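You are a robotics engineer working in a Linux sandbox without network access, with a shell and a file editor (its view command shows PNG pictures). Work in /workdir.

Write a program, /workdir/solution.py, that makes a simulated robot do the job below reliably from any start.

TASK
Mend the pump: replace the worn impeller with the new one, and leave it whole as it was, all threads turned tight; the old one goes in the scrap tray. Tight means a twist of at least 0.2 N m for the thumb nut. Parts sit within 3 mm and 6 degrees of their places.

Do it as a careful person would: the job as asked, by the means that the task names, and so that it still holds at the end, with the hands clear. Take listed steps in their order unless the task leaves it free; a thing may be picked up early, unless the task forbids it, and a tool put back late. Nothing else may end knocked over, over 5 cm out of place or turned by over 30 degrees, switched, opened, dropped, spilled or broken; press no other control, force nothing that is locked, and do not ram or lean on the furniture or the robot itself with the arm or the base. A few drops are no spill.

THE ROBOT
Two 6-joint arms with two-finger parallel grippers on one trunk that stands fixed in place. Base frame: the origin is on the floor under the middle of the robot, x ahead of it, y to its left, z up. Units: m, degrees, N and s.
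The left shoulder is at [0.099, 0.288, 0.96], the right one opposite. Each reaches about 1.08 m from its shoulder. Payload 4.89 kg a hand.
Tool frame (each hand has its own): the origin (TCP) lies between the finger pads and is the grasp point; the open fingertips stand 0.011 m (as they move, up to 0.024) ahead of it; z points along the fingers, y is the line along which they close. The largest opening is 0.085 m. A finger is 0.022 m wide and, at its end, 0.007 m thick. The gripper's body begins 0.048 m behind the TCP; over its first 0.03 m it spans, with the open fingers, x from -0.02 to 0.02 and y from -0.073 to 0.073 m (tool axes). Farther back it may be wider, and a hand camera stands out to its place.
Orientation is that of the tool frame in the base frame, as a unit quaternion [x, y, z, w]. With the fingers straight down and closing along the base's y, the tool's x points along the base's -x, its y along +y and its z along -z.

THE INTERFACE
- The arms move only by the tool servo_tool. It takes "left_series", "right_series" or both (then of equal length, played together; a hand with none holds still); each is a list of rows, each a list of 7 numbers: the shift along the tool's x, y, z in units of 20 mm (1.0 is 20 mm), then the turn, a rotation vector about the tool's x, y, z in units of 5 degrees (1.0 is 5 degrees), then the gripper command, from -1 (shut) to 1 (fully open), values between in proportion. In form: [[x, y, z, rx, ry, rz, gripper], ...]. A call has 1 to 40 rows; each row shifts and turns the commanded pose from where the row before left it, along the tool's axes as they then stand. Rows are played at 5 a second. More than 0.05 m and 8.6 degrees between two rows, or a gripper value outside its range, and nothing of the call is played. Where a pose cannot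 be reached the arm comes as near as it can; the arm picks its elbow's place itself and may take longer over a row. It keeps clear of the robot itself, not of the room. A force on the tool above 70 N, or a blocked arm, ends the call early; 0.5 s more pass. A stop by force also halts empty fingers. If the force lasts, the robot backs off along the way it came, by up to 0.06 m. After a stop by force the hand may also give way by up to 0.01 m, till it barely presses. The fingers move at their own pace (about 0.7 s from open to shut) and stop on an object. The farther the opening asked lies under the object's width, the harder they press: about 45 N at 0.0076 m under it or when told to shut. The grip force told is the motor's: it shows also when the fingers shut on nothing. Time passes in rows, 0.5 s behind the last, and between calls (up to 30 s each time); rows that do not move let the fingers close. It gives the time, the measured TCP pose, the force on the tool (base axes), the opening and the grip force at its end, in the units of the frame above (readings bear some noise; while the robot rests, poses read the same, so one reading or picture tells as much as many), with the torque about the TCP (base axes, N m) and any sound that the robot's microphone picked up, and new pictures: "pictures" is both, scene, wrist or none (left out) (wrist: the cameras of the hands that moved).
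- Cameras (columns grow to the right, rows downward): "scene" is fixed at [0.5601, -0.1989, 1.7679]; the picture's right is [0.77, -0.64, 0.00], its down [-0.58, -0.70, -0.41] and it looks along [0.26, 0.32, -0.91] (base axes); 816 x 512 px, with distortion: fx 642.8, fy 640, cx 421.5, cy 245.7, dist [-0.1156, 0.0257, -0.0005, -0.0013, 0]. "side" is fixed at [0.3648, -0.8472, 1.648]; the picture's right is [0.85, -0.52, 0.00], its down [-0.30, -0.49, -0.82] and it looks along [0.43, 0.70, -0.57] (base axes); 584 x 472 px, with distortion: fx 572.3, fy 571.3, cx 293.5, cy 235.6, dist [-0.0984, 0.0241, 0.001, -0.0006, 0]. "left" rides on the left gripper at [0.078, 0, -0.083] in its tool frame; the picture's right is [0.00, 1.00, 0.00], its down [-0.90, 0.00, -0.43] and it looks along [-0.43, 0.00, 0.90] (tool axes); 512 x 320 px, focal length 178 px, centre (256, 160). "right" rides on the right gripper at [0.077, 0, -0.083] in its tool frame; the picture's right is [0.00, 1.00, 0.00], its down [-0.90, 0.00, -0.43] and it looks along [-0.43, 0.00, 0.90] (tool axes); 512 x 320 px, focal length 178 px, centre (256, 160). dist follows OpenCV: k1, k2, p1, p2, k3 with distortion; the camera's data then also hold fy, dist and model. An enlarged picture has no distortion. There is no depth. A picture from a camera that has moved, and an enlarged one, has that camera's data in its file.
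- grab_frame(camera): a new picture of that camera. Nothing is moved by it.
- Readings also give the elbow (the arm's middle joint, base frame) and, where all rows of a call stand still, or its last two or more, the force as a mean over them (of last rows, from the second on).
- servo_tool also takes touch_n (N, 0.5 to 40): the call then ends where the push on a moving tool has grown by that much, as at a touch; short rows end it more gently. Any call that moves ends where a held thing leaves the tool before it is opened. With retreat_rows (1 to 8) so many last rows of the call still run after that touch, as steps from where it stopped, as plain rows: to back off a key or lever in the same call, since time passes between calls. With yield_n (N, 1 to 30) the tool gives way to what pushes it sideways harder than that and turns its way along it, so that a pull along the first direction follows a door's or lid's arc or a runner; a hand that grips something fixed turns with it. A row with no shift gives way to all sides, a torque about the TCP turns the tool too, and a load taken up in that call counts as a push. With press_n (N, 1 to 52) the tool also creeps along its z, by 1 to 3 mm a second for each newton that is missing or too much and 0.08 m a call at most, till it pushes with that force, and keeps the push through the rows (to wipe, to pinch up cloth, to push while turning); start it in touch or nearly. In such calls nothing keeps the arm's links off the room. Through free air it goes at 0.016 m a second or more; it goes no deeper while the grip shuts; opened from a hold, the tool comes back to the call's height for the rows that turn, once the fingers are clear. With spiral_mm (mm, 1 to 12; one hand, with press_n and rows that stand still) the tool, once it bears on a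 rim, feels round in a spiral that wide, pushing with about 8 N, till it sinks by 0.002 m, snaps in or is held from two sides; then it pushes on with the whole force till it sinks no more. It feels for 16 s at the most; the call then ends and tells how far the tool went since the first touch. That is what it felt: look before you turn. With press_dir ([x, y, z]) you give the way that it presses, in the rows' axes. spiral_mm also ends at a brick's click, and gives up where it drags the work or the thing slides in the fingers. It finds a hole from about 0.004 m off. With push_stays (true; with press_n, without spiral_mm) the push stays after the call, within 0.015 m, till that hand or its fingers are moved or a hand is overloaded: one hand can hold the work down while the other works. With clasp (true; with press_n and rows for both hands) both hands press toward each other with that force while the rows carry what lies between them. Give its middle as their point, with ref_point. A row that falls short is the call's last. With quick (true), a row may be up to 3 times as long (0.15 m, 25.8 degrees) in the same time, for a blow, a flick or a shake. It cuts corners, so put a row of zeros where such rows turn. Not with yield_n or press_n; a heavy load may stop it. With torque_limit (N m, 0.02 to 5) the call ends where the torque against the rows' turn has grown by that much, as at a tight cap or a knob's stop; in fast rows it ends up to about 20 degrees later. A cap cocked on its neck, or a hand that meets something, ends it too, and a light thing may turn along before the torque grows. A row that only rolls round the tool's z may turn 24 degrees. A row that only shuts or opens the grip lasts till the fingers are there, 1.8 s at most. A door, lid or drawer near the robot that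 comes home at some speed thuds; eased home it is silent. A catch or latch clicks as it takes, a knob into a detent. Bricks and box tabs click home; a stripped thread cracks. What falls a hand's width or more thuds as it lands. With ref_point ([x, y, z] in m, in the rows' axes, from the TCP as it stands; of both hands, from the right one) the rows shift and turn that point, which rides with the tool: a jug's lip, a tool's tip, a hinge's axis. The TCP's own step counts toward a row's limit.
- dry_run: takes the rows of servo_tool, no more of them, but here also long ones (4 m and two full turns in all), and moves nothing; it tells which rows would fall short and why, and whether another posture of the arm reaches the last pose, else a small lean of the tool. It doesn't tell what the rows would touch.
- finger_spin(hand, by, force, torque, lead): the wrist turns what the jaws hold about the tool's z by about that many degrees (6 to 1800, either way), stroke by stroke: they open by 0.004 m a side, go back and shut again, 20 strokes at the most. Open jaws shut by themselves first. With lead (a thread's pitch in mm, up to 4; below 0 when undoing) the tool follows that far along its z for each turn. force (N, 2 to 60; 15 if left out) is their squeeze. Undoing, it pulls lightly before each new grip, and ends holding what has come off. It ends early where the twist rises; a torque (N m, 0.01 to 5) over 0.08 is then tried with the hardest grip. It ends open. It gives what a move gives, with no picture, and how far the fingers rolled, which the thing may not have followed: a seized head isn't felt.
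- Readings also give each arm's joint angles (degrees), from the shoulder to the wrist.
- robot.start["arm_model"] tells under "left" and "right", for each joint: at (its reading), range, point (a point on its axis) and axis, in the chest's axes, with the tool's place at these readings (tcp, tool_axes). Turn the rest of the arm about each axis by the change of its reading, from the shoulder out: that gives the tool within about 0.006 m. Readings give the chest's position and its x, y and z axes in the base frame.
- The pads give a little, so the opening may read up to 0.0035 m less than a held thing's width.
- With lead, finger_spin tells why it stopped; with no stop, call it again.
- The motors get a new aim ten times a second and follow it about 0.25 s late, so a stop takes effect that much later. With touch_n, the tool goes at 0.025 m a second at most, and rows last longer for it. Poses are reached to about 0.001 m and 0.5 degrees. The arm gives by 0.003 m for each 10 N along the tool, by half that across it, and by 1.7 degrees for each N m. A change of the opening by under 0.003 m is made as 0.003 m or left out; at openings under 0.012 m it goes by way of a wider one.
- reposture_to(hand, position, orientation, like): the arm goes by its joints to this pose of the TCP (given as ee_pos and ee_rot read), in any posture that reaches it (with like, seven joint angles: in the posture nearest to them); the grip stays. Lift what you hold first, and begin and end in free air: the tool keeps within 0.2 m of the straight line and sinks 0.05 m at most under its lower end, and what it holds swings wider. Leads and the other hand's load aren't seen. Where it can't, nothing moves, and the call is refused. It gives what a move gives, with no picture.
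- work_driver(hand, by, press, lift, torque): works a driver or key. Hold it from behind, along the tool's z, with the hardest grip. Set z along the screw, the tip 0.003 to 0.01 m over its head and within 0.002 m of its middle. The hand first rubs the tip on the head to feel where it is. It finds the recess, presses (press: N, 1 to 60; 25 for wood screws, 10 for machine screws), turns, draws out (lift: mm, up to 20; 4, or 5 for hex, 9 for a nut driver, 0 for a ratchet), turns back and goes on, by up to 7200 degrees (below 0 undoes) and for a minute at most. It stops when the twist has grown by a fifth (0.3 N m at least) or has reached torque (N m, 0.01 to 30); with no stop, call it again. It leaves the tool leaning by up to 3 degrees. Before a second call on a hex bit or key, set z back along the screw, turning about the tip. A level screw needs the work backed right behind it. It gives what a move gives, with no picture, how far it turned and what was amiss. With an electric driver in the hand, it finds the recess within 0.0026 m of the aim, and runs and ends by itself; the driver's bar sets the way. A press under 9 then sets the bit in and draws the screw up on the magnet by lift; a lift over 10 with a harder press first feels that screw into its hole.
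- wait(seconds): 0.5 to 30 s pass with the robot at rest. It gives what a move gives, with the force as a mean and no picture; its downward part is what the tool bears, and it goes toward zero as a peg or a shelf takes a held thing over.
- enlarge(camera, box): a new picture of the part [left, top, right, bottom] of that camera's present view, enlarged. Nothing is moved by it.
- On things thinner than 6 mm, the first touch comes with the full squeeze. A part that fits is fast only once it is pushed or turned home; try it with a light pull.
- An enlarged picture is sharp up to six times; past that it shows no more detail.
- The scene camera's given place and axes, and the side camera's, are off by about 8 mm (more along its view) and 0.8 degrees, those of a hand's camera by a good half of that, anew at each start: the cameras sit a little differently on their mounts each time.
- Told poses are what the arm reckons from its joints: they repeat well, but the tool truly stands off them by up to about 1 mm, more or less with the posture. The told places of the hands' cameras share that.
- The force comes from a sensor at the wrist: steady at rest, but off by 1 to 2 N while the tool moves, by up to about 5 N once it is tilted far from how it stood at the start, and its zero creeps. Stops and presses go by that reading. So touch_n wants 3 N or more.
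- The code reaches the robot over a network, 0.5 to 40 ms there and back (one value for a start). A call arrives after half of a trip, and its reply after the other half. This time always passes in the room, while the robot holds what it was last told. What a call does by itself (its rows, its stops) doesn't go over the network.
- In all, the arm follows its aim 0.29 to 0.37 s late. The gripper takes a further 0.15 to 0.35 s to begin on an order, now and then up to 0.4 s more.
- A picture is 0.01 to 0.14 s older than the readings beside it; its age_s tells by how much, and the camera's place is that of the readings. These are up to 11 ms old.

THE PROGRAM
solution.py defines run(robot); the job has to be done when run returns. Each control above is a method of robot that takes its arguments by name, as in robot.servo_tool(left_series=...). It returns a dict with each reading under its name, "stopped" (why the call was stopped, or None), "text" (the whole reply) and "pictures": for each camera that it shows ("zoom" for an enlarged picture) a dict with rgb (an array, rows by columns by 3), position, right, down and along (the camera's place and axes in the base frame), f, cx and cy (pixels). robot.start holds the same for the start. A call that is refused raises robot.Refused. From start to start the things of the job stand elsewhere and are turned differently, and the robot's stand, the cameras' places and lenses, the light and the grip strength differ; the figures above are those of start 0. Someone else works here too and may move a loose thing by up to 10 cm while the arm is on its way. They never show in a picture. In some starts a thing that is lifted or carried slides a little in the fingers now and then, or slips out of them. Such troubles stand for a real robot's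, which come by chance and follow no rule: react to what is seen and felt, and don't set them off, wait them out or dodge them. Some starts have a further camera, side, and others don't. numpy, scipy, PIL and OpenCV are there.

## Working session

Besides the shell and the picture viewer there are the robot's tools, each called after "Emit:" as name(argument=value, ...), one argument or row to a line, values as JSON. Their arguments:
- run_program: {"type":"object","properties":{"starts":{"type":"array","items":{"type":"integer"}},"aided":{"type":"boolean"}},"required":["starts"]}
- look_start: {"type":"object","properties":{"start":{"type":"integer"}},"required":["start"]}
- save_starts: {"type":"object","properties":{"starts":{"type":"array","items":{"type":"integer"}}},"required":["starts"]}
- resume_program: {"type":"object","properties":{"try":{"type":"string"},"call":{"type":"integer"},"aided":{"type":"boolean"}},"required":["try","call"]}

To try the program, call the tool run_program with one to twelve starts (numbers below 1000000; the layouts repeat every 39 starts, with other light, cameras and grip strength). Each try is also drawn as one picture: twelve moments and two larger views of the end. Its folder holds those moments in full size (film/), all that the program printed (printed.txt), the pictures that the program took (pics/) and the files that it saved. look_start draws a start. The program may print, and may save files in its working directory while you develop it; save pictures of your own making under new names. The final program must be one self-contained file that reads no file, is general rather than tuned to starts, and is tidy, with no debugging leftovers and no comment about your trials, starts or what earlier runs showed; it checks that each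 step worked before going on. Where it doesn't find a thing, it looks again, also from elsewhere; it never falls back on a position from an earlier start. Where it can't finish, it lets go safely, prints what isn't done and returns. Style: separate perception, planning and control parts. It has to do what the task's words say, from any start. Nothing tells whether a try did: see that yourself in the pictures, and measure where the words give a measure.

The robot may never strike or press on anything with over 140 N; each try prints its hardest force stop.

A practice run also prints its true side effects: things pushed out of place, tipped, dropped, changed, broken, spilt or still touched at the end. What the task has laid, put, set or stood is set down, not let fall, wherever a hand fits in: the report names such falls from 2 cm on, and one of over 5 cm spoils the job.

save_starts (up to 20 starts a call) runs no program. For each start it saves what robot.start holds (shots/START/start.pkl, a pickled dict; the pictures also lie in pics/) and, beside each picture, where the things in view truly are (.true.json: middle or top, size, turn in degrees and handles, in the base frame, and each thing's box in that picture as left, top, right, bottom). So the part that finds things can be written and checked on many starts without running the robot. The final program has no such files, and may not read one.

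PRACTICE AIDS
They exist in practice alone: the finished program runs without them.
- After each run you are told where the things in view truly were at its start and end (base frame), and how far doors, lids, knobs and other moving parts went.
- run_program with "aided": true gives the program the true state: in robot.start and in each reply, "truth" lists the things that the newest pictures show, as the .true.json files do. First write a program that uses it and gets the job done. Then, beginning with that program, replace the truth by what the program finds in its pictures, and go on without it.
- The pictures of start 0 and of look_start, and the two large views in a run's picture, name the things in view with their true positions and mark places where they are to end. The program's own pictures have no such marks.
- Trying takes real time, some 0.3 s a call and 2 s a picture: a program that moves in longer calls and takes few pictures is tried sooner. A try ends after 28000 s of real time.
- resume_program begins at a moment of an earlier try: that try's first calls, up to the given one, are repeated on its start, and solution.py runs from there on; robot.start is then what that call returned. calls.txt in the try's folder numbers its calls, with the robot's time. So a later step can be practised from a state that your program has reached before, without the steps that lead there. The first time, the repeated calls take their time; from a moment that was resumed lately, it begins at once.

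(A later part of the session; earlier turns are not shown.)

```bash
cd /workdir; for s in 8 44 54 84 89 57 55 40; do echo "=== $s"; grep -n "slipped" -B9 -A14 runs/013_start$s/log.txt | grep -v "miss " | cut -c1-230; done | head -230
```

```text
=== 8
117-  #61 t138 l 17r  p[885.1 269.7 836.6] yaw166.8 lean0.0 j7 168 gap26.9 F[-0.1 -1.1 -7.9] Tz-0.010 take_off>unscrew>undo_stroke
118-  #62 t139 l 1r  p[885.1 269.7 836.6] yaw166.8 lean0.0 j7 168 gap26.9 F[-1.4 -1.2 -2. ] Tz-0.010 take_off>unscrew>undo_stroke
119-  #63 t140 l 1r  p[885.1 269.7 836.6] yaw166.8 lean0.0 j7 168 gap35.5 F[ 0.1 -0.7 -0.4] Tz-0.010 take_off>unscrew>regrip_nut>set_fingers
120-  #64 t144 l 15r  p[885.3 269.6 836.7] yaw-169.0 lean0.0 j7 -168 gap35.5 F[ 0.1 -0.2 -0.7] Tz0.000 take_off>unscrew>regrip_nut
122-  #65 t146 l 1r  p[885.3 269.8 836.8] yaw-169.1 lean0.0 j7 -168 gap26.2 F[-0.7  0.5 -0.6] Tz-0.020 take_off>unscrew>regrip_nut>shut_on>set_fingers
123-  #66 t150 l 17r  p[885.  269.6 840.7] yaw167.0 lean0.1 j7 168 gap26.2 F[-0.1 -0.4  0.1] Tz0.000 take_off>unscrew>undo_stroke
124-  #67 t152 l 5r {'touch_n': 15} p[884.7 269.8 865.7] yaw167.0 lean0.1 j7 168 gap26.2 F[-0.4 -0.1 -0.7] Tz0.000 take_off>unscrew>lift>feel
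125-  #68 t153 l 2r  p[884.7 269.8 884.7] yaw167.0 lean0.1 j7 168 gap0.0 F[-0.2 -0.3 -0.3] Tz-0.010 take_off>put_aside>set_down>bring_over>travel>move STOP row 2 (left hand): the held thing left the tool
126:Setback: the first nut slipped out of the fingers.
127-  #69 t154 l 1r  p[884.6 269.8 884.7] yaw167.0 lean0.1 j7 168 gap9.9 F[-0.2 -0.5  0. ] Tz-0.010 recover>set_fingers
128-  #70 t156 l 3r  p[884.6 269.9 914.7] yaw167.0 lean0.1 j7 168 gap9.9 F[ 0.1  0.1 -0.8] Tz-0.010 recover>back_off>move
130-Looking for the first nut.
131-  #71 t161 l 23r  p[884.7 269.7 934.4] yaw-1.1 lean0.0 j7 -0 gap9.9 F[ 0.3 -0.4 -0.3] Tz-0.010 take_off>reach_for_nut>seek>travel>move
133-  #72 grab_frame {'camera': 'left'} take_off>reach_for_nut>seek>view
134-      truth pump cover [0.878, 0.209, 0.822] yaw -90.0 tilt 1 foot [0.796, 0.847]
135-      truth thumb nut [0.885, 0.27, 0.815] yaw 115.0 tilt 0 foot [0.807, 0.824]
136-    find NUT guess [884.7 269.9 724.6   0.    0.  167. ] -> None share 0.00 (0.3s)
137-  #73 enlarge {'camera': 'left', 'box': [211, 115, 296, 169]} take_off>reach_for_nut>seek>sight>view
138-    find NUT guess [884.9 269.6 800.6   0.    0.   -0.1] -> [886.8 269.7 800.6   0.    0.   -0.1] share 0.53 (0.1s)
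139-  #74 t163 l 1r  p[884.6 269.7 934.4] yaw-1.1 lean0.0 j7 -0 gap42.9 F[-0.3 -0.3 -0.6] Tz-0.010 take_off>reach_for_nut>approach>set_fingers
140-  #75 t164 l 3r  p[885.9 270.2 890.2] yaw-1.1 lean0.0 j7 -0 gap42.9 F[-0.1 -0.1  0.8] Tz0.010 take_off>reach_for_nut>approach>travel>move
=== 44
184-  #110 t236 l 1r  p[835.6  50.3 835.7] yaw175.5 lean0.2 j7 -168 gap26.4 F[0.2 0.5 0.5] Tz0.040 take_off>unscrew>regrip_nut>shut_on>set_fingers
185-  #111 t240 l 17r  p[835.5  49.9 836.7] yaw151.6 lean0.2 j7 168 gap26.4 F[-0.5  0.7 -7.9] Tz0.030 take_off>unscrew>undo_stroke
186-  #112 t241 l 1r  p[835.5  49.9 836.7] yaw151.6 lean0.2 j7 168 gap26.4 F[-1.9  0.6 -3.8] Tz0.020 take_off>unscrew>undo_stroke
187-  #113 t242 l 1r  p[835.5  49.8 836.7] yaw151.6 lean0.2 j7 168 gap35.2 F[ 0.   0.3 -0.1] Tz0.010 take_off>unscrew>regrip_nut>set_fingers
188-  #114 t246 l 15r  p[835.9  50.3 837.1] yaw175.5 lean0.2 j7 -168 gap35.2 F[-0.2 -0.3 -0.2] Tz-0.010 take_off>unscrew>regrip_nut
190-  #115 t248 l 1r  p[836.   50.  837.5] yaw175.5 lean0.1 j7 -168 gap26.8 F[ 0.3 -1.   0.2] Tz-0.020 take_off>unscrew>regrip_nut>shut_on>set_fingers
191-  #116 t252 l 17r  p[835.6  50.  841.1] yaw151.6 lean0.2 j7 168 gap26.8 F[-0.1  0.1 -0.8] Tz0.010 take_off>unscrew>undo_stroke
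192-  #117 t253 l 5r {'touch_n': 15} p[835.3  49.9 866.1] yaw151.6 lean0.2 j7 168 gap0.0 F[-0.3  0.1 -0.7] Tz0.010 take_off>unscrew>lift>feel STOP row 5 (left hand): the held thing left the tool
193:Setback: the second nut slipped out of the fingers.
194-  #118 t254 l 1r  p[835.3  49.9 866.3] yaw151.6 lean0.2 j7 168 gap10.0 F[-0.4  0.2 -0.5] Tz0.000 recover>set_fingers
195-  #119 t256 l 4r  p[835.4  49.9 896.4] yaw151.6 lean0.2 j7 168 gap10.0 F[-0.1  0.1 -0.9] Tz0.010 recover>back_off>move
197-Looking for the second nut.
198-  #120 t261 l 23r  p[835.2  50.3 936. ] yaw-16.4 lean0.3 j7 0 gap10.0 F[-0.1  0.3  0. ] Tz0.000 take_off>reach_for_nut>seek>travel>move
200-  #121 grab_frame {'camera': 'left'} take_off>reach_for_nut>seek>view
201-      truth pump cover [0.828, 0.109, 0.821] yaw -90.0 tilt 0 foot [0.796, 0.846]
202-      truth thumb nut [0.835, 0.05, 0.815] yaw 91.0 tilt 0 foot [0.807, 0.824]
203-    find NUT guess [835.3  49.8 724.9   0.    0.  151.6] -> None share 0.00 (0.3s)
204-  #122 enlarge {'camera': 'left', 'box': [209, 117, 295, 170]} take_off>reach_for_nut>seek>sight>view
205-    find NUT guess [835.8  50.  800.9   0.    0.    0.1] -> None share 0.00 (0.1s)
206-    find NUT guess [835.8  50.  800.9   0.    0.    0.1] -> [835.1  50.4 808.3   0.    0.    0.1] share 0.88 (0.1s)
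207-  #123 t263 l 1r  p[835.2  50.3 935.9] yaw-16.3 lean0.3 j7 0 gap42.8 F[-0.1  0.2  0. ] Tz-0.010 take_off>reach_for_nut>approach>set_fingers
--
566-    find NUT guess [695.7 219.9 724.9   0.    0.    0.1] -> [695.5 220.1 724.9   0.    0.    0.1] share 0.85 (0.1s)
567-  #322 t614 l 4r  p[695.8 220.1 774.1] yaw-14.9 lean0.3 j7 -9 gap42.0 F[-0.3  0.7  0. ] Tz0.020 screw_down>run_down>insert>take>grasp>reach_down>settle>move
569-  #323 t616 l 6r {'touch_n': 5.0} p[695.9 220.1 754.1] yaw-14.9 lean0.3 j7 -9 gap42.0 F[-0.4  0.5  0.4] Tz0.020 screw_down>run_down>insert>take>grasp>reach_down>feel
570-  #324 enlarge {'camera': 'left', 'box': [201, 163, 298, 223]} screw_down>run_down>insert>take>grasp>view
571-    grasp NUT [ 0.2 -0.   0.  -0.   0.  -0. ] share 0.92
572-  #325 t618 l 1r  p[695.9 220.3 754.3] yaw-14.9 lean0.3 j7 -9 gap26.8 F[-0.3  0.1  0.4] Tz0.020 screw_down>run_down>insert>take>grasp>shut_on>set_fingers
573-  #326 t619 l 5r {'touch_n': 15} p[695.7 220.4 777.9] yaw-14.9 lean0.3 j7 -9 gap26.8 F[-1.1  0.3 -1.4] Tz0.020 screw_down>run_down>insert>take>grasp>lift>feel
574-  #327 t621 l 5r  p[695.8 220.4 892.6] yaw-14.9 lean0.3 j7 -9 gap0.0 F[-1.1  0.1 -1. ] Tz0.000 screw_down>run_down>insert>bring_over>travel>move STOP row 5 (left hand): the held thing left the tool ** heard: thud
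575:Setback: the second nut slipped out of the fingers.
576-  #328 t622 l 1r  p[695.9 220.4 892.4] yaw-14.9 lean0.3 j7 -9 gap10.0 F[-1.2 -0.1 -0.9] Tz0.000 recover>set_fingers
577-  #329 t624 l 3r  p[695.8 220.1 922.6] yaw-14.9 lean0.3 j7 -9 gap10.0 F[-0.8  0.1 -0.7] Tz0.020 recover>back_off>move
579-Looking for the second nut.
580-  #330 t625 l 3r  p[696.  220.3 934.5] yaw-5.8 lean0.3 j7 0 gap10.0 F[-0.6  0.6 -0.4] Tz0.020 screw_down>run_down>reach_for_nut>seek>travel>move
582-  #331 grab_frame {'camera': 'left'} screw_down>run_down>reach_for_nut>seek>view
583-      truth thumb nut [0.698, 0.235, 0.733] yaw -51.0 tilt 0 foot [0.725, 0.742]
584-    find NUT guess [695.4 220.4 724.9   0.    0.    0.1] -> [698.2 235.3 724.6  -0.    0.    0.1] share 0.91 (0.2s)
585-  #332 t626 l 1r  p[695.  220.1 934.4] yaw-5.8 lean0.3 j7 0 gap42.8 F[-0.3  0.6 -0.8] Tz0.020 screw_down>run_down>insert>take>approach>set_fingers
586-  #333 t628 l 5r  p[697.5 235.9 814.2] yaw-14.9 lean0.1 j7 -10 gap42.8 F[-0.9  0.4  0.3] Tz0.020 screw_down>run_down>insert>take>approach>travel>move
588-  #334 enlarge {'camera': 'left', 'box': [206, 131, 295, 187]} screw_down>run_down>insert>take>approach>sight>view
589-    find NUT guess [698.2 235.3 724.9   0.    0.    0.1] -> [698.6 235.8 724.9   0.    0.    0.1] share 0.91 (0.1s)
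=== 54
571-    find NUT guess [696.2 329.6 724.5   0.    0.   -0.2] -> [696.1 329.5 724.5  -0.   -0.   -0.2] share 0.91 (0.1s)
572-  #325 t600 l 4r  p[695.6 329.3 774.4] yaw-0.0 lean0.3 j7 -4 gap42.0 F[0.5 0.2 0.8] Tz0.030 screw_down>run_down>insert>take>grasp>reach_down>settle>move
574-  #326 t602 l 6r {'touch_n': 5.0} p[696.3 329.3 753.8] yaw-0.0 lean0.3 j7 -4 gap42.0 F[ 0.6 -0.4  0.5] Tz0.030 screw_down>run_down>insert>take>grasp>reach_down>feel
575-  #327 enlarge {'camera': 'left', 'box': [206, 171, 308, 235]} screw_down>run_down>insert>take>grasp>view
576-    grasp NUT [-0.3  0.1 -0.  -0.   0.   0. ] share 0.97
577-  #328 t604 l 1r  p[696.3 329.1 753.6] yaw-0.3 lean0.2 j7 -4 gap26.9 F[ 0.2 -0.5  0.9] Tz0.030 screw_down>run_down>insert>take>grasp>shut_on>set_fingers
578-  #329 t606 l 5r {'touch_n': 15} p[696.3 329.  777.6] yaw-0.3 lean0.2 j7 -4 gap26.9 F[ 0.7  0.1 -0.8] Tz0.010 screw_down>run_down>insert>take>grasp>lift>feel
579-  #330 t607 l 5r  p[696.1 329.2 892.1] yaw-0.3 lean0.3 j7 -4 gap0.0 F[ 0.6  0.1 -0.4] Tz-0.010 screw_down>run_down>insert>bring_over>travel>move STOP row 5 (left hand): the held thing left the tool ** heard: thud
580:Setback: the second nut slipped out of the fingers.
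581-  #331 t608 l 1r  p[696.1 329.2 892.1] yaw-0.3 lean0.3 j7 -4 gap10.1 F[0.6 0.  0.1] Tz0.000 recover>set_fingers
582-  #332 t610 l 3r  p[695.8 329.3 922.4] yaw-0.3 lean0.3 j7 -4 gap10.1 F[ 0.7 -0.1  0. ] Tz0.010 recover>back_off>move
584-Looking for the second nut.
585-  #333 t610 l 2r  p[695.6 328.9 934. ] yaw3.7 lean0.2 j7 -0 gap10.1 F[ 0.5 -0.1 -0.5] Tz0.020 screw_down>run_down>reach_for_nut>seek>travel>move
587-  #334 grab_frame {'camera': 'left'} screw_down>run_down>reach_for_nut>seek>view
588-      truth thumb nut [0.693, 0.329, 0.733] yaw -63.0 tilt 0 foot [0.725, 0.742]
589-    find NUT guess [695.9 329.1 724.5   0.    0.   -0.2] -> [692.7 328.5 723.6  -0.    0.   -0.2] share 0.97 (0.3s)
590-  #335 t612 l 1r  p[695.6 328.9 934. ] yaw3.7 lean0.2 j7 -0 gap42.8 F[ 0.7 -0.2 -0.4] Tz0.030 screw_down>run_down>insert>take>approach>set_fingers
591-  #336 t614 l 5r  p[692.3 328.6 813.9] yaw-0.2 lean0.3 j7 -4 gap42.8 F[ 0.4 -0.3  0.7] Tz0.030 screw_down>run_down>insert>take>approach>travel>move
593-  #337 enlarge {'camera': 'left', 'box': [209, 134, 302, 192]} screw_down>run_down>insert>take>approach>sight>view
594-    find NUT guess [692.7 328.5 724.5   0.    0.   -0.2] -> [693.1 328.7 724.5  -0.    0.   -0.2] share 0.92 (0.1s)
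=== 84
439-    find COVER guess [816.8 330.3 724.8   0.    0.   10.9] -> [816.6 330.3 724.9  -0.    0.   10.9] share 0.85 (1.6s)
440-  #247 t468 l 4r  p[817.  330.5 806.1] yaw10.8 lean0.3 j7 8 gap57.8 F[0.4 0.8 0.5] Tz0.000 fit_part>insert>take>grasp>reach_down>settle>move
442-  #248 t470 l 8r {'touch_n': 5.0} p[816.7 330.6 775.1] yaw10.8 lean0.5 j7 7 gap57.8 F[0.8 0.  0.6] Tz0.000 fit_part>insert>take>grasp>reach_down>feel
443-  #249 enlarge {'camera': 'left', 'box': [136, 121, 379, 273]} fit_part>insert>take>grasp>view
444-    grasp COVER [ 0.1 -0.2  0.  -0.   0.  -0. ] share 0.64
445-  #250 t472 l 1r  p[816.7 330.6 775.2] yaw10.8 lean0.5 j7 7 gap42.2 F[0.4 0.4 0.4] Tz-0.010 fit_part>insert>take>grasp>shut_on>set_fingers
446-  #251 t474 l 5r {'touch_n': 15} p[816.8 330.4 799. ] yaw10.8 lean0.5 j7 7 gap42.2 F[0.6 1.  0.3] Tz-0.020 fit_part>insert>take>grasp>lift>feel
447-  #252 t475 l 4r  p[816.5 330.5 883.4] yaw10.8 lean0.6 j7 7 gap30.0 F[0.1 0.7 0.1] Tz-0.030 fit_part>insert>bring_over>travel>move STOP row 4 (left hand): the held thing left the tool ** heard: thud
448:Setback: the cover slipped out of the fingers.
449-  #253 t477 l 1r  p[816.5 330.4 883.4] yaw10.8 lean0.6 j7 7 gap39.1 F[0.2 0.4 0. ] Tz-0.030 recover>set_fingers
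450-  #254 t478 l 3r  p[816.3 330.5 913.6] yaw10.8 lean0.6 j7 7 gap39.1 F[1.  0.7 0.6] Tz-0.020 recover>back_off>move
452-Looking for the cover.
453-  #255 t479 l 2r  p[816.3 330.5 924.2] yaw10.8 lean0.6 j7 7 gap39.1 F[0.7 0.5 0.2] Tz-0.020 fit_part>insert>take>approach>seek>travel>move
455-  #256 t480 l 2r  p[816.2 330.4 934.6] yaw3.2 lean0.1 j7 -0 gap39.1 F[0.6 0.3 0.2] Tz-0.010 fit_part>insert>take>approach>seek>travel>move
457-  #257 grab_frame {'camera': 'left'} fit_part>insert>take>approach>seek>view
458-      truth pump cover [0.901, 0.346, 0.75] yaw -78.0 tilt 0 foot [0.725, 0.775]
459-    find COVER guess [816.4 330.4 724.7   0.    0.   10.9] -> [908.3 348.3 723.1  -0.   -0.   12.6] share 0.80 (1.9s)
460-  #258 t483 l 1r  p[816.2 330.3 934.6] yaw3.3 lean0.0 j7 -0 gap58.1 F[0.9 0.5 0.2] Tz-0.010 fit_part>insert>take>approach>set_fingers
461-  #259 t485 l 5r  p[908.6 348.1 835.3] yaw12.7 lean0.1 j7 8 gap58.1 F[0.4 0.9 0.6] Tz-0.010 fit_part>insert>take>approach>travel>move
=== 89
463-    find COVER guess [796.1 359.3 723.9   0.    0.    0.1] -> [796.  359.4 724.   -0.    0.    0. ] share 0.82 (1.5s)
464-  #256 t482 l 4r  p[796.1 359.8 805.1] yaw-0.0 lean0.0 j7 -6 gap57.6 F[-0.2 -1.   0.5] Tz-0.010 fit_part>insert>take>grasp>reach_down>settle>move
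466-  #257 t484 l 8r {'touch_n': 5.0} p[795.9 359.7 775.7] yaw-0.0 lean0.0 j7 -6 gap57.6 F[ 0.2 -0.6 -0.1] Tz-0.010 fit_part>insert>take>grasp>reach_down>feel
467-  #258 enlarge {'camera': 'left', 'box': [135, 118, 361, 259]} fit_part>insert>take>grasp>view
468-    grasp COVER [ 0.  -0.1  0.  -0.   0.  -0.2] share 0.67
469-  #259 t486 l 1r  p[796.  359.7 776.1] yaw-0.0 lean0.0 j7 -6 gap42.0 F[-0.7 -0.6  3.7] Tz0.040 fit_part>insert>take>grasp>shut_on>set_fingers
470-  #260 t488 l 6r {'touch_n': 15} p[795.7 359.5 800.3] yaw-0.0 lean0.0 j7 -6 gap42.0 F[-0.2 -0.4 -0.6] Tz-0.020 fit_part>insert>take>grasp>lift>feel
471-  #261 t490 l 4r  p[796.1 359.1 884.9] yaw-0.0 lean0.2 j7 -6 gap0.0 F[ 0.6  0.2 -0.3] Tz-0.030 fit_part>insert>bring_over>travel>move STOP row 4 (left hand): the held thing left the tool ** heard: thud
472:Setback: the cover slipped out of the fingers.
473-  #262 t491 l 1r  p[796.1 359.1 884.8] yaw-0.0 lean0.2 j7 -6 gap9.9 F[ 0.4 -0.1 -0.2] Tz-0.030 recover>set_fingers
474-  #263 t492 l 3r  p[796.2 359.1 914.9] yaw-0.0 lean0.2 j7 -6 gap9.9 F[-0.7 -0.3 -1.3] Tz-0.020 recover>back_off>move
476-Looking for the cover.
477-  #264 t493 l 2r  p[796.4 359.1 924.8] yaw-0.0 lean0.2 j7 -6 gap9.9 F[-0.1 -0.8 -0.1] Tz-0.030 fit_part>insert>take>approach>seek>travel>move
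479-  #265 t494 l 2r  p[796.2 359.  934. ] yaw5.8 lean0.3 j7 0 gap9.9 F[-0.2 -1.1 -0.6] Tz-0.030 fit_part>insert>take>approach>seek>travel>move
481-  #266 grab_frame {'camera': 'left'} fit_part>insert>take>approach>seek>view
482-      truth pump cover [0.791, 0.36, 0.75] yaw -92.0 tilt 0 foot [0.725, 0.775]
483-    find COVER guess [795.9 359.1 723.8   0.    0.    0. ] -> [797.6 359.6 722.9  -0.   -0.   -1.7] share 0.68 (1.9s)
484-  #267 t498 l 1r  p[796.2 359.  934. ] yaw5.8 lean0.3 j7 0 gap57.9 F[ 0.1 -0.7 -0.3] Tz-0.020 fit_part>insert>take>approach>set_fingers
485-  #268 t499 l 4r  p[797.2 359.2 834.6] yaw-1.8 lean0.3 j7 -8 gap57.9 F[ 0.  -0.4  0.1] Tz0.020 fit_part>insert>take>approach>travel>move
=== 57
473-    find NUT guess [695.3 279.5 724.3   0.    0.   -0.1] -> [695.2 279.5 724.3  -0.   -0.   -0.1] share 0.92 (0.1s)
474-  #266 t500 l 4r  p[695.6 279.5 774. ] yaw0.0 lean0.3 j7 0 gap42.5 F[-0.2  0.6  0.4] Tz0.010 run_down>insert>take>grasp>reach_down>settle>move
476-  #267 t502 l 6r {'touch_n': 5.0} p[695.1 279.8 753.7] yaw-0.0 lean0.3 j7 1 gap42.5 F[0.2 0.1 0.5] Tz0.000 run_down>insert>take>grasp>reach_down>feel
477-  #268 enlarge {'camera': 'left', 'box': [195, 161, 294, 223]} run_down>insert>take>grasp>view
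478-    grasp NUT [-0. -0.  0. -0.  0. -0.] share 0.94
479-  #269 t503 l 1r  p[695.  279.7 753.8] yaw-0.3 lean0.3 j7 0 gap26.5 F[-0.4  0.3  0.6] Tz0.020 run_down>insert>take>grasp>shut_on>set_fingers
480-  #270 t505 l 5r {'touch_n': 15} p[695.1 279.5 777.7] yaw-0.3 lean0.2 j7 0 gap26.5 F[ 0.1  0.1 -0.5] Tz-0.030 run_down>insert>take>grasp>lift>feel
481-  #271 t506 l 5r  p[695.1 279.8 883.3] yaw-0.3 lean0.2 j7 0 gap0.0 F[ 0.4  0.7 -0.4] Tz-0.020 run_down>insert>bring_over>travel>move STOP row 5 (left hand): the held thing left the tool
482:Setback: the first nut slipped out of the fingers.
483-  #272 t508 l 1r  p[695.1 279.7 883.4] yaw-0.3 lean0.2 j7 0 gap10.1 F[ 0.3  0.8 -0.6] Tz-0.030 recover>set_fingers
484-  #273 t509 l 4r  p[695.3 279.4 913.6] yaw-0.3 lean0.2 j7 0 gap10.1 F[-0.5  0.9 -0.5] Tz-0.010 recover>back_off>move
486-Looking for the first nut.
487-  #274 t510 l 2r  p[695.  279.7 933.9] yaw-0.3 lean0.2 j7 0 gap10.1 F[0.2 0.3 0. ] Tz-0.020 run_down>reach_for_nut>seek>travel>move
489-  #275 grab_frame {'camera': 'left'} run_down>reach_for_nut>seek>view
490-      truth thumb nut [0.654, 0.275, 0.733] yaw -105.0 tilt 180 foot [0.725, 0.742]
491-    find NUT guess [695.4 279.9 724.3   0.    0.   -0.1] -> [653.6 275.5 723.8  -0.   -0.   -0.1] share 1.00 (0.3s)
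492-  #276 t512 l 1r  p[695.  279.7 934. ] yaw-0.3 lean0.2 j7 0 gap42.8 F[-0.1  0.2  0.1] Tz-0.010 run_down>insert>take>approach>set_fingers
493-  #277 t514 l 5r  p[653.3 275.5 813.9] yaw-0.3 lean0.2 j7 1 gap42.8 F[0.  0.6 0. ] Tz0.000 run_down>insert>take>approach>travel>move
495-  #278 enlarge {'camera': 'left', 'box': [202, 128, 293, 185]} run_down>insert>take>approach>sight>view
496-    find NUT guess [653.6 275.5 724.3   0.    0.   -0.1] -> [650.9 275.6 724.3  -0.    0.   -0.1] share 0.58 (0.1s)
=== 55
537-  #305 t593 l 6r {'touch_n': 5.0} p[704.3 369.7 753.3] yaw-0.2 lean0.2 j7 -8 gap42.4 F[-0.3 -0.6  1. ] Tz0.010 screw_down>run_down>insert>take>grasp>reach_down>feel
538-  #306 enlarge {'camera': 'left', 'box': [203, 167, 301, 228]} screw_down>run_down>insert>take>grasp>view
539-    grasp NUT [ 0.1 -0.2  0.   0.   0.  -0. ] share 0.98
540-  #307 t594 l 1r  p[704.3 369.7 753.2] yaw-0.2 lean0.2 j7 -8 gap26.8 F[-0.5 -0.3  1. ] Tz0.020 screw_down>run_down>insert>take>grasp>shut_on>set_fingers
541-  #308 t596 l 5r {'touch_n': 15} p[704.5 369.4 777. ] yaw-0.2 lean0.2 j7 -8 gap26.8 F[-0.7 -0.3 -0.4] Tz-0.010 screw_down>run_down>insert>take>grasp>lift>feel
542-  #309 t598 l 5r  p[704.8 369.  891.5] yaw-0.2 lean0.3 j7 -8 gap26.8 F[ 0.   0.  -0.6] Tz-0.020 screw_down>run_down>insert>bring_over>travel>move
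544-  #310 t600 l 12r  p[785.4 202.1 891.5] yaw-9.1 lean0.3 j7 -3 gap0.0 F[-0.5 -0.4  1.4] Tz0.010 screw_down>run_down>insert>bring_over>travel>move STOP row 7 (left hand): the held thing left the tool ** heard: thud
545:Setback: the second nut slipped out of the fingers.
546-  #311 t601 l 1r  p[785.4 202.2 891.6] yaw-9.1 lean0.3 j7 -3 gap10.1 F[-0.5 -0.2  0.9] Tz0.010 recover>set_fingers
547-  #312 t602 l 4r  p[784.9 202.1 921.7] yaw-9.1 lean0.3 j7 -3 gap10.1 F[ 0.6  0.  -0.9] Tz-0.010 recover>back_off>move
549-Looking for the second nut.
550-  #313 t604 l 2r  p[785.3 202.1 934.4] yaw-6.4 lean0.3 j7 0 gap10.1 F[ 0.   0.  -0.1] Tz-0.010 screw_down>run_down>reach_for_nut>seek>travel>move
552-  #314 grab_frame {'camera': 'left'} screw_down>run_down>reach_for_nut>seek>view
553-      truth thumb nut [0.752, 0.293, 0.733] yaw 55.0 tilt 180 foot [0.725, 0.742]
554-    find NUT guess [784.9 202.2 724.4   0.    0.    6. ] -> [750.2 288.8 724.   -0.    0.    6. ] share 0.73 (0.3s)
555-  #315 t605 l 1r  p[785.2 202.1 934.4] yaw-6.4 lean0.3 j7 0 gap42.8 F[ 0.   0.  -0.1] Tz-0.020 screw_down>run_down>insert>take>approach>set_fingers
556-  #316 t607 l 6r  p[749.6 289.3 881.7] yaw-39.0 lean0.2 j7 -39 gap42.8 F[ 0.1 -0.8  0.7] Tz0.020 screw_down>run_down>insert>take>approach>travel>move
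558-  #317 t609 l 3r  p[749.7 288.9 813.3] yaw-39.0 lean0.1 j7 -39 gap42.8 F[-0.3  0.   1.3] Tz0.020 screw_down>run_down>insert>take>approach>travel>move
=== 40
184-  #110 t238 l 17r  p[834.9   0.1 836. ] yaw148.4 lean0.2 j7 168 gap26.8 F[-0.9 -0.6 -9.6] Tz-0.010 take_off>unscrew>undo_stroke
185-  #111 t239 l 1r  p[834.9   0.1 836. ] yaw148.4 lean0.2 j7 168 gap26.8 F[-1.6 -0.1 -4.1] Tz0.010 take_off>unscrew>undo_stroke
186-  #112 t241 l 1r  p[834.9   0.2 836.1] yaw148.4 lean0.2 j7 168 gap35.6 F[-0.3 -0.2 -0.1] Tz0.000 take_off>unscrew>regrip_nut>set_fingers
187-  #113 t245 l 16r  p[834.9   0.1 835.8] yaw172.1 lean0.3 j7 -168 gap35.6 F[ 0.  -0.3  0.2] Tz0.020 take_off>unscrew>regrip_nut
189-  #114 t246 l 1r  p[834.9   0.1 835.8] yaw172.7 lean0.3 j7 -168 gap26.8 F[-0.1 -0.5  0.1] Tz0.000 take_off>unscrew>regrip_nut>shut_on>set_fingers
190-  #115 t250 l 17r  p[834.9  -0.1 840.4] yaw148.3 lean0.1 j7 168 gap26.8 F[ 0.1  0.2 -0.5] Tz-0.010 take_off>unscrew>undo_stroke
191-  #116 t252 l 6r {'touch_n': 15} p[835.    0.1 866. ] yaw148.3 lean0.1 j7 168 gap26.8 F[-0.3  0.  -0.5] Tz0.000 take_off>unscrew>lift>feel
192-  #117 t253 l 2r  p[834.9   0.3 894. ] yaw148.3 lean0.1 j7 168 gap0.0 F[-0.1  0.  -0.2] Tz0.000 take_off>put_aside>set_down>bring_over>travel>move STOP row 2 (left hand): the held thing left the tool
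193:Setback: the second nut slipped out of the fingers.
194-  #118 t255 l 1r  p[835.    0.3 893.9] yaw148.3 lean0.1 j7 168 gap10.0 F[ 0.  -0.3  0. ] Tz0.000 recover>set_fingers
195-  #119 t256 l 3r  p[835.    0.1 924.2] yaw148.3 lean0.1 j7 168 gap10.0 F[ 0.  -0.2 -0.3] Tz-0.020 recover>back_off>move
197-Looking for the second nut.
198-  #120 t261 l 23r  p[835.1  -0.  935.5] yaw-19.6 lean0.3 j7 0 gap10.0 F[ 0.1  0.4 -0.5] Tz0.000 take_off>reach_for_nut>seek>travel>move
200-  #121 grab_frame {'camera': 'left'} take_off>reach_for_nut>seek>view
201-      truth pump cover [0.828, 0.059, 0.821] yaw -90.0 tilt 0 foot [0.796, 0.846]
202-      truth thumb nut [0.732, -0.035, 0.733] yaw 153.0 tilt 180 foot [0.725, 0.742]
203-    find NUT guess [834.9   0.2 724.3   0.    0.  148.3] -> [731.5 -34.6 723.7   0.    0.  148.3] share 0.91 (0.3s)
204-  #122 t263 r 1r  p[ 479.9 -520.  1039.4] yaw-31.5 lean0.3 j7 0 gap42.8 F[0.  0.  0.5] Tz0.010 take_off>take>approach>set_fingers
205-  #123 t267 l 17r  p[ 480.5  519.9 1040.7] yaw31.6 lean0.1 j7 0 gap10.0 F[-0.2 -0.6  0.5] Tz0.020 take_off>take>approach>travel>rest>travel>move
207-  #124 t271 r 16r  p[729.9 -34.3 810.6] yaw28.1 lean0.4 j7 -8 gap42.8 F[-0.2 -0.1  0.6] Tz0.000 take_off>take>approach>travel>move
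```

```bash
cd /workdir; grep -n "#12[4-9]\|#13[0-9]\|#14[0-9]\|#15[0-9]\|Setback\|held\|truth" runs/013_start79/log.txt | tail -62 | cut -c1-250
```

```text
2:      truth new impeller [0.673, -0.09, 0.739] yaw -26.0 tilt 0 foot [0.725, 0.753]
3:      truth pump cover [0.829, 0.06, 0.821] yaw -90.0 tilt 0 foot [0.796, 0.846]
4:      truth thumb nut [0.835, 0.12, 0.809] yaw -90.0 tilt 0 foot [0.801, 0.818]
5:      truth thumb nut [0.835, 0.0, 0.809] yaw -90.0 tilt 0 foot [0.801, 0.818]
18:      truth scrap tray [0.855, -0.158, 0.737] yaw 157.0 tilt 0 foot [0.725, 0.75]
19:      truth leaflet [1.137, 0.003, 0.858] yaw -80.0 tilt 0 foot [0.725, 0.99]
74:      truth inlet plate [0.835, 0.06, 0.799] yaw -90.0 tilt 0 foot [0.787, 0.812]
128:      truth pump cover [0.828, 0.06, 0.821] yaw -90.0 tilt 0 foot [0.796, 0.847]
129:      truth thumb nut [0.695, 0.22, 0.787] yaw -54.0 tilt 0 foot [0.779, 0.796]
130:    held NUT at [ 0.   0.  29.3] change [ 0.4  0.   1.1  0.   0.6 -0. ] share 1.00 (2.4s)
138:      truth thumb nut [0.696, 0.22, 0.733] yaw -54.0 tilt 0 foot [0.725, 0.742]
199:      truth pump cover [0.828, 0.059, 0.821] yaw -90.0 tilt 0 foot [0.796, 0.846]
200:      truth thumb nut [0.695, 0.3, 0.788] yaw -46.0 tilt 0 foot [0.779, 0.796]
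201:    held NUT at [ 0.   0.  29.3] change [-0.  -0.   1.  -0.   0.5  0. ] share 1.00 (2.7s)
206:  #124 t276 l 5r  p[695.3 299.6 814.8] yaw-0.3 lean0.4 j7 -2 gap42.8 F[ 0.   0.3 -0.2] Tz-0.010 take_off>put_aside>set_down>back_off>move
208:  #125 enlarge {'camera': 'left', 'box': [212, 128, 301, 184]} take_off>put_aside>set_down>sight>view
209:      truth thumb nut [0.696, 0.3, 0.733] yaw -46.0 tilt 0 foot [0.725, 0.742]
212:  #126 t278 l 1r  p[695.3 299.6 814.8] yaw-0.3 lean0.4 j7 -2 gap58.0 F[-0.3  0.3 -0.5] Tz0.000 take_off>take>approach>set_fingers
213:  #127 t279 l 3r  p[695.2 299.5 883.5] yaw-0.3 lean0.5 j7 -2 gap58.0 F[ 0.   0.  -0.3] Tz-0.040 take_off>take>approach>travel>move
215:  #128 t282 l 8r  p[834.9  60.7 906.1] yaw0.2 lean0.3 j7 16 gap58.0 F[-0.3  0.3 -0.3] Tz0.000 take_off>take>approach>travel>move
217:  #129 enlarge {'camera': 'left', 'box': [155, 93, 355, 218]} take_off>take>approach>sight>view
219:  #130 t284 l 4r  p[835.4  59.9 875.9] yaw0.2 lean0.2 j7 16 gap58.0 F[ 0.1  0.3 -0.1] Tz0.000 take_off>take>grasp>reach_down>settle>move
221:  #131 t286 l 2r  p[835.3  59.8 876. ] yaw0.2 lean0.2 j7 16 gap58.0 F[ 0.   0.3 -0.3] Tz0.000 take_off>take>grasp>reach_down>settle>move
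223:  #132 t288 l 8r {'touch_n': 5.0} p[835.6  59.8 847.1] yaw0.2 lean0.2 j7 16 gap58.0 F[0.1 0.3 0.3] Tz0.010 take_off>take>grasp>reach_down>feel
224:  #133 enlarge {'camera': 'left', 'box': [135, 114, 377, 265]} take_off>take>grasp>view
226:  #134 t290 l 1r  p[835.7  59.9 847.1] yaw0.2 lean0.2 j7 16 gap42.0 F[0.2 0.5 0.3] Tz-0.020 take_off>take>grasp>shut_on>set_fingers
227:  #135 t292 l 5r {'touch_n': 15} p[836.3  59.4 871.3] yaw0.2 lean0.2 j7 16 gap42.0 F[-0.2  0.1 -1.2] Tz0.000 take_off>take>grasp>lift>feel
228:  #136 t293 l 2r  p[836.8  59.2 884.7] yaw0.2 lean0.2 j7 16 gap42.0 F[-0.2  0.4 -1.1] Tz-0.010 take_off>put_aside>set_down>bring_over>travel>move
230:  #137 t296 l 9r  p[825.8 279.4 884.7] yaw0.2 lean0.2 j7 1 gap42.0 F[-0.2  0.  -0.9] Tz-0.010 take_off>put_aside>set_down>bring_over>travel>move
232:  #138 t297 l 3r  p[825.7 280.1 831.3] yaw0.2 lean0.2 j7 1 gap42.0 F[-0.5  0.1 -0.7] Tz0.000 take_off>put_aside>set_down>bring_over>travel>move
234:  #139 enlarge {'camera': 'left', 'box': [132, 112, 381, 267]} take_off>put_aside>set_down>check_hold>view_of_load>view
235:      truth pump cover [0.819, 0.28, 0.805] yaw -90.0 tilt 0 foot [0.78, 0.83]
236:      truth hose clamps box [1.205, 0.35, 0.75] yaw -78.0 tilt 0 foot [0.725, 0.775]
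237:    held COVER at [ 0.9  0.  51.5] change [ 0.3  0.1 -0.5  0.   0.3 -0. ] share 0.81 (5.8s)
238:  #140 t304 l 2r  p[825.6 280.1 831.2] yaw0.2 lean0.2 j7 1 gap42.0 F[-0.3  0.2 -0.5] Tz-0.020 take_off>put_aside>set_down>move
240:  #141 t307 l 18r {'touch_n': 5.0} p[826.4 280.  785.1] yaw-0.2 lean0.5 j7 0 gap42.0 F[0.1 0.1 0.1] Tz-0.020 take_off>put_aside>set_down>feel STOP row 14 (left hand): touch; the commanded pose now lies on the row's line, as far along as the tool 
241:Setback: something is in the way of the cover.
242:  #142 t309 l 3r  p[826.3 280.1 815.2] yaw-0.2 lean0.5 j7 0 gap42.0 F[-0.1  0.5 -0.9] Tz-0.010 recover>back_off>move
244:  #143 t310 l 2r  p[826.3 279.9 828.7] yaw-0.2 lean0.5 j7 0 gap42.0 F[-0.6  0.5 -1. ] Tz-0.030 recover>put_aside>set_down>bring_over>travel>move
246:  #144 t312 l 7r  p[745.4 420.7 830. ] yaw14.8 lean0.5 j7 4 gap42.0 F[ 0.4  0.  -1.4] Tz-0.010 recover>put_aside>set_down>bring_over>travel>move
248:  #145 enlarge {'camera': 'left', 'box': [132, 112, 381, 268]} recover>put_aside>set_down>check_hold>view_of_load>view
249:      truth pump cover [0.739, 0.419, 0.804] yaw -75.0 tilt 0 foot [0.779, 0.829]
250:    held COVER at [ 1.2  0.1 51. ] change [ 0. -0. -0.  0. -0.  0.] share 0.79 (5.9s)
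251:  #146 t319 l 2r  p[745.5 420.4 830. ] yaw15.3 lean0.3 j7 4 gap42.0 F[ 0.4  0.1 -1.2] Tz-0.010 recover>put_aside>set_down>move
253:  #147 t322 l 18r {'touch_n': 5.0} p[746.  420.7 785.1] yaw15.3 lean0.3 j7 4 gap42.0 F[0.9 0.  1.3] Tz-0.010 recover>put_aside>set_down>feel STOP row 14 (left hand): touch; the commanded pose now lies on the row's line, as far along as the tool g
254:Setback: something is in the way of the cover.
255:  #148 t324 l 3r  p[746.  420.8 815.1] yaw15.3 lean0.3 j7 4 gap42.0 F[-0.1  0.  -1. ] Tz-0.020 recover>back_off>move
257:  #149 t325 l 2r  p[746.1 420.8 828.3] yaw15.3 lean0.3 j7 4 gap42.0 F[ 0.   0.1 -1. ] Tz-0.020 recover>put_aside>set_down>bring_over>travel>move
259:  #150 t327 l 8r  p[925.9 408.8 830.1] yaw14.8 lean0.5 j7 7 gap42.0 F[-0.5  0.3 -0.7] Tz0.000 recover>put_aside>set_down>bring_over>travel>move
261:  #151 enlarge {'camera': 'left', 'box': [132, 112, 381, 268]} recover>put_aside>set_down>check_hold>view_of_load>view
262:      truth pump cover [0.919, 0.407, 0.804] yaw -75.0 tilt 0 foot [0.779, 0.829]
263:    held COVER at [ 1.2  0.1 51. ] change [ 0.1  0.  -0.1  0.   0.   0. ] share 0.79 (5.9s)
264:  #152 t334 l 2r  p[925.9 409.  830.3] yaw14.8 lean0.5 j7 7 gap42.0 F[-0.5  0.4 -0.9] Tz-0.010 recover>put_aside>set_down>move
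266:  #153 t338 l 18r {'touch_n': 5.0} p[926.4 409.9 785.1] yaw14.8 lean0.5 j7 7 gap42.0 F[-0.3  0.2  1.1] Tz-0.020 recover>put_aside>set_down>feel STOP row 14 (left hand): touch; the commanded pose now lies on the row's line, as far along as the too
267:Setback: something is in the way of the cover.
268:  #154 t339 l 3r  p[926.5 409.7 815.1] yaw14.8 lean0.6 j7 7 gap42.0 F[ 0.2  0.6 -1.3] Tz-0.030 recover>back_off>move
271:  #155 t340 l 3r  p[926.2 409.6 845.2] yaw14.8 lean0.5 j7 7 gap42.0 F[ 0.   0.  -1.1] Tz-0.040 leave>recover>back_off>move
```

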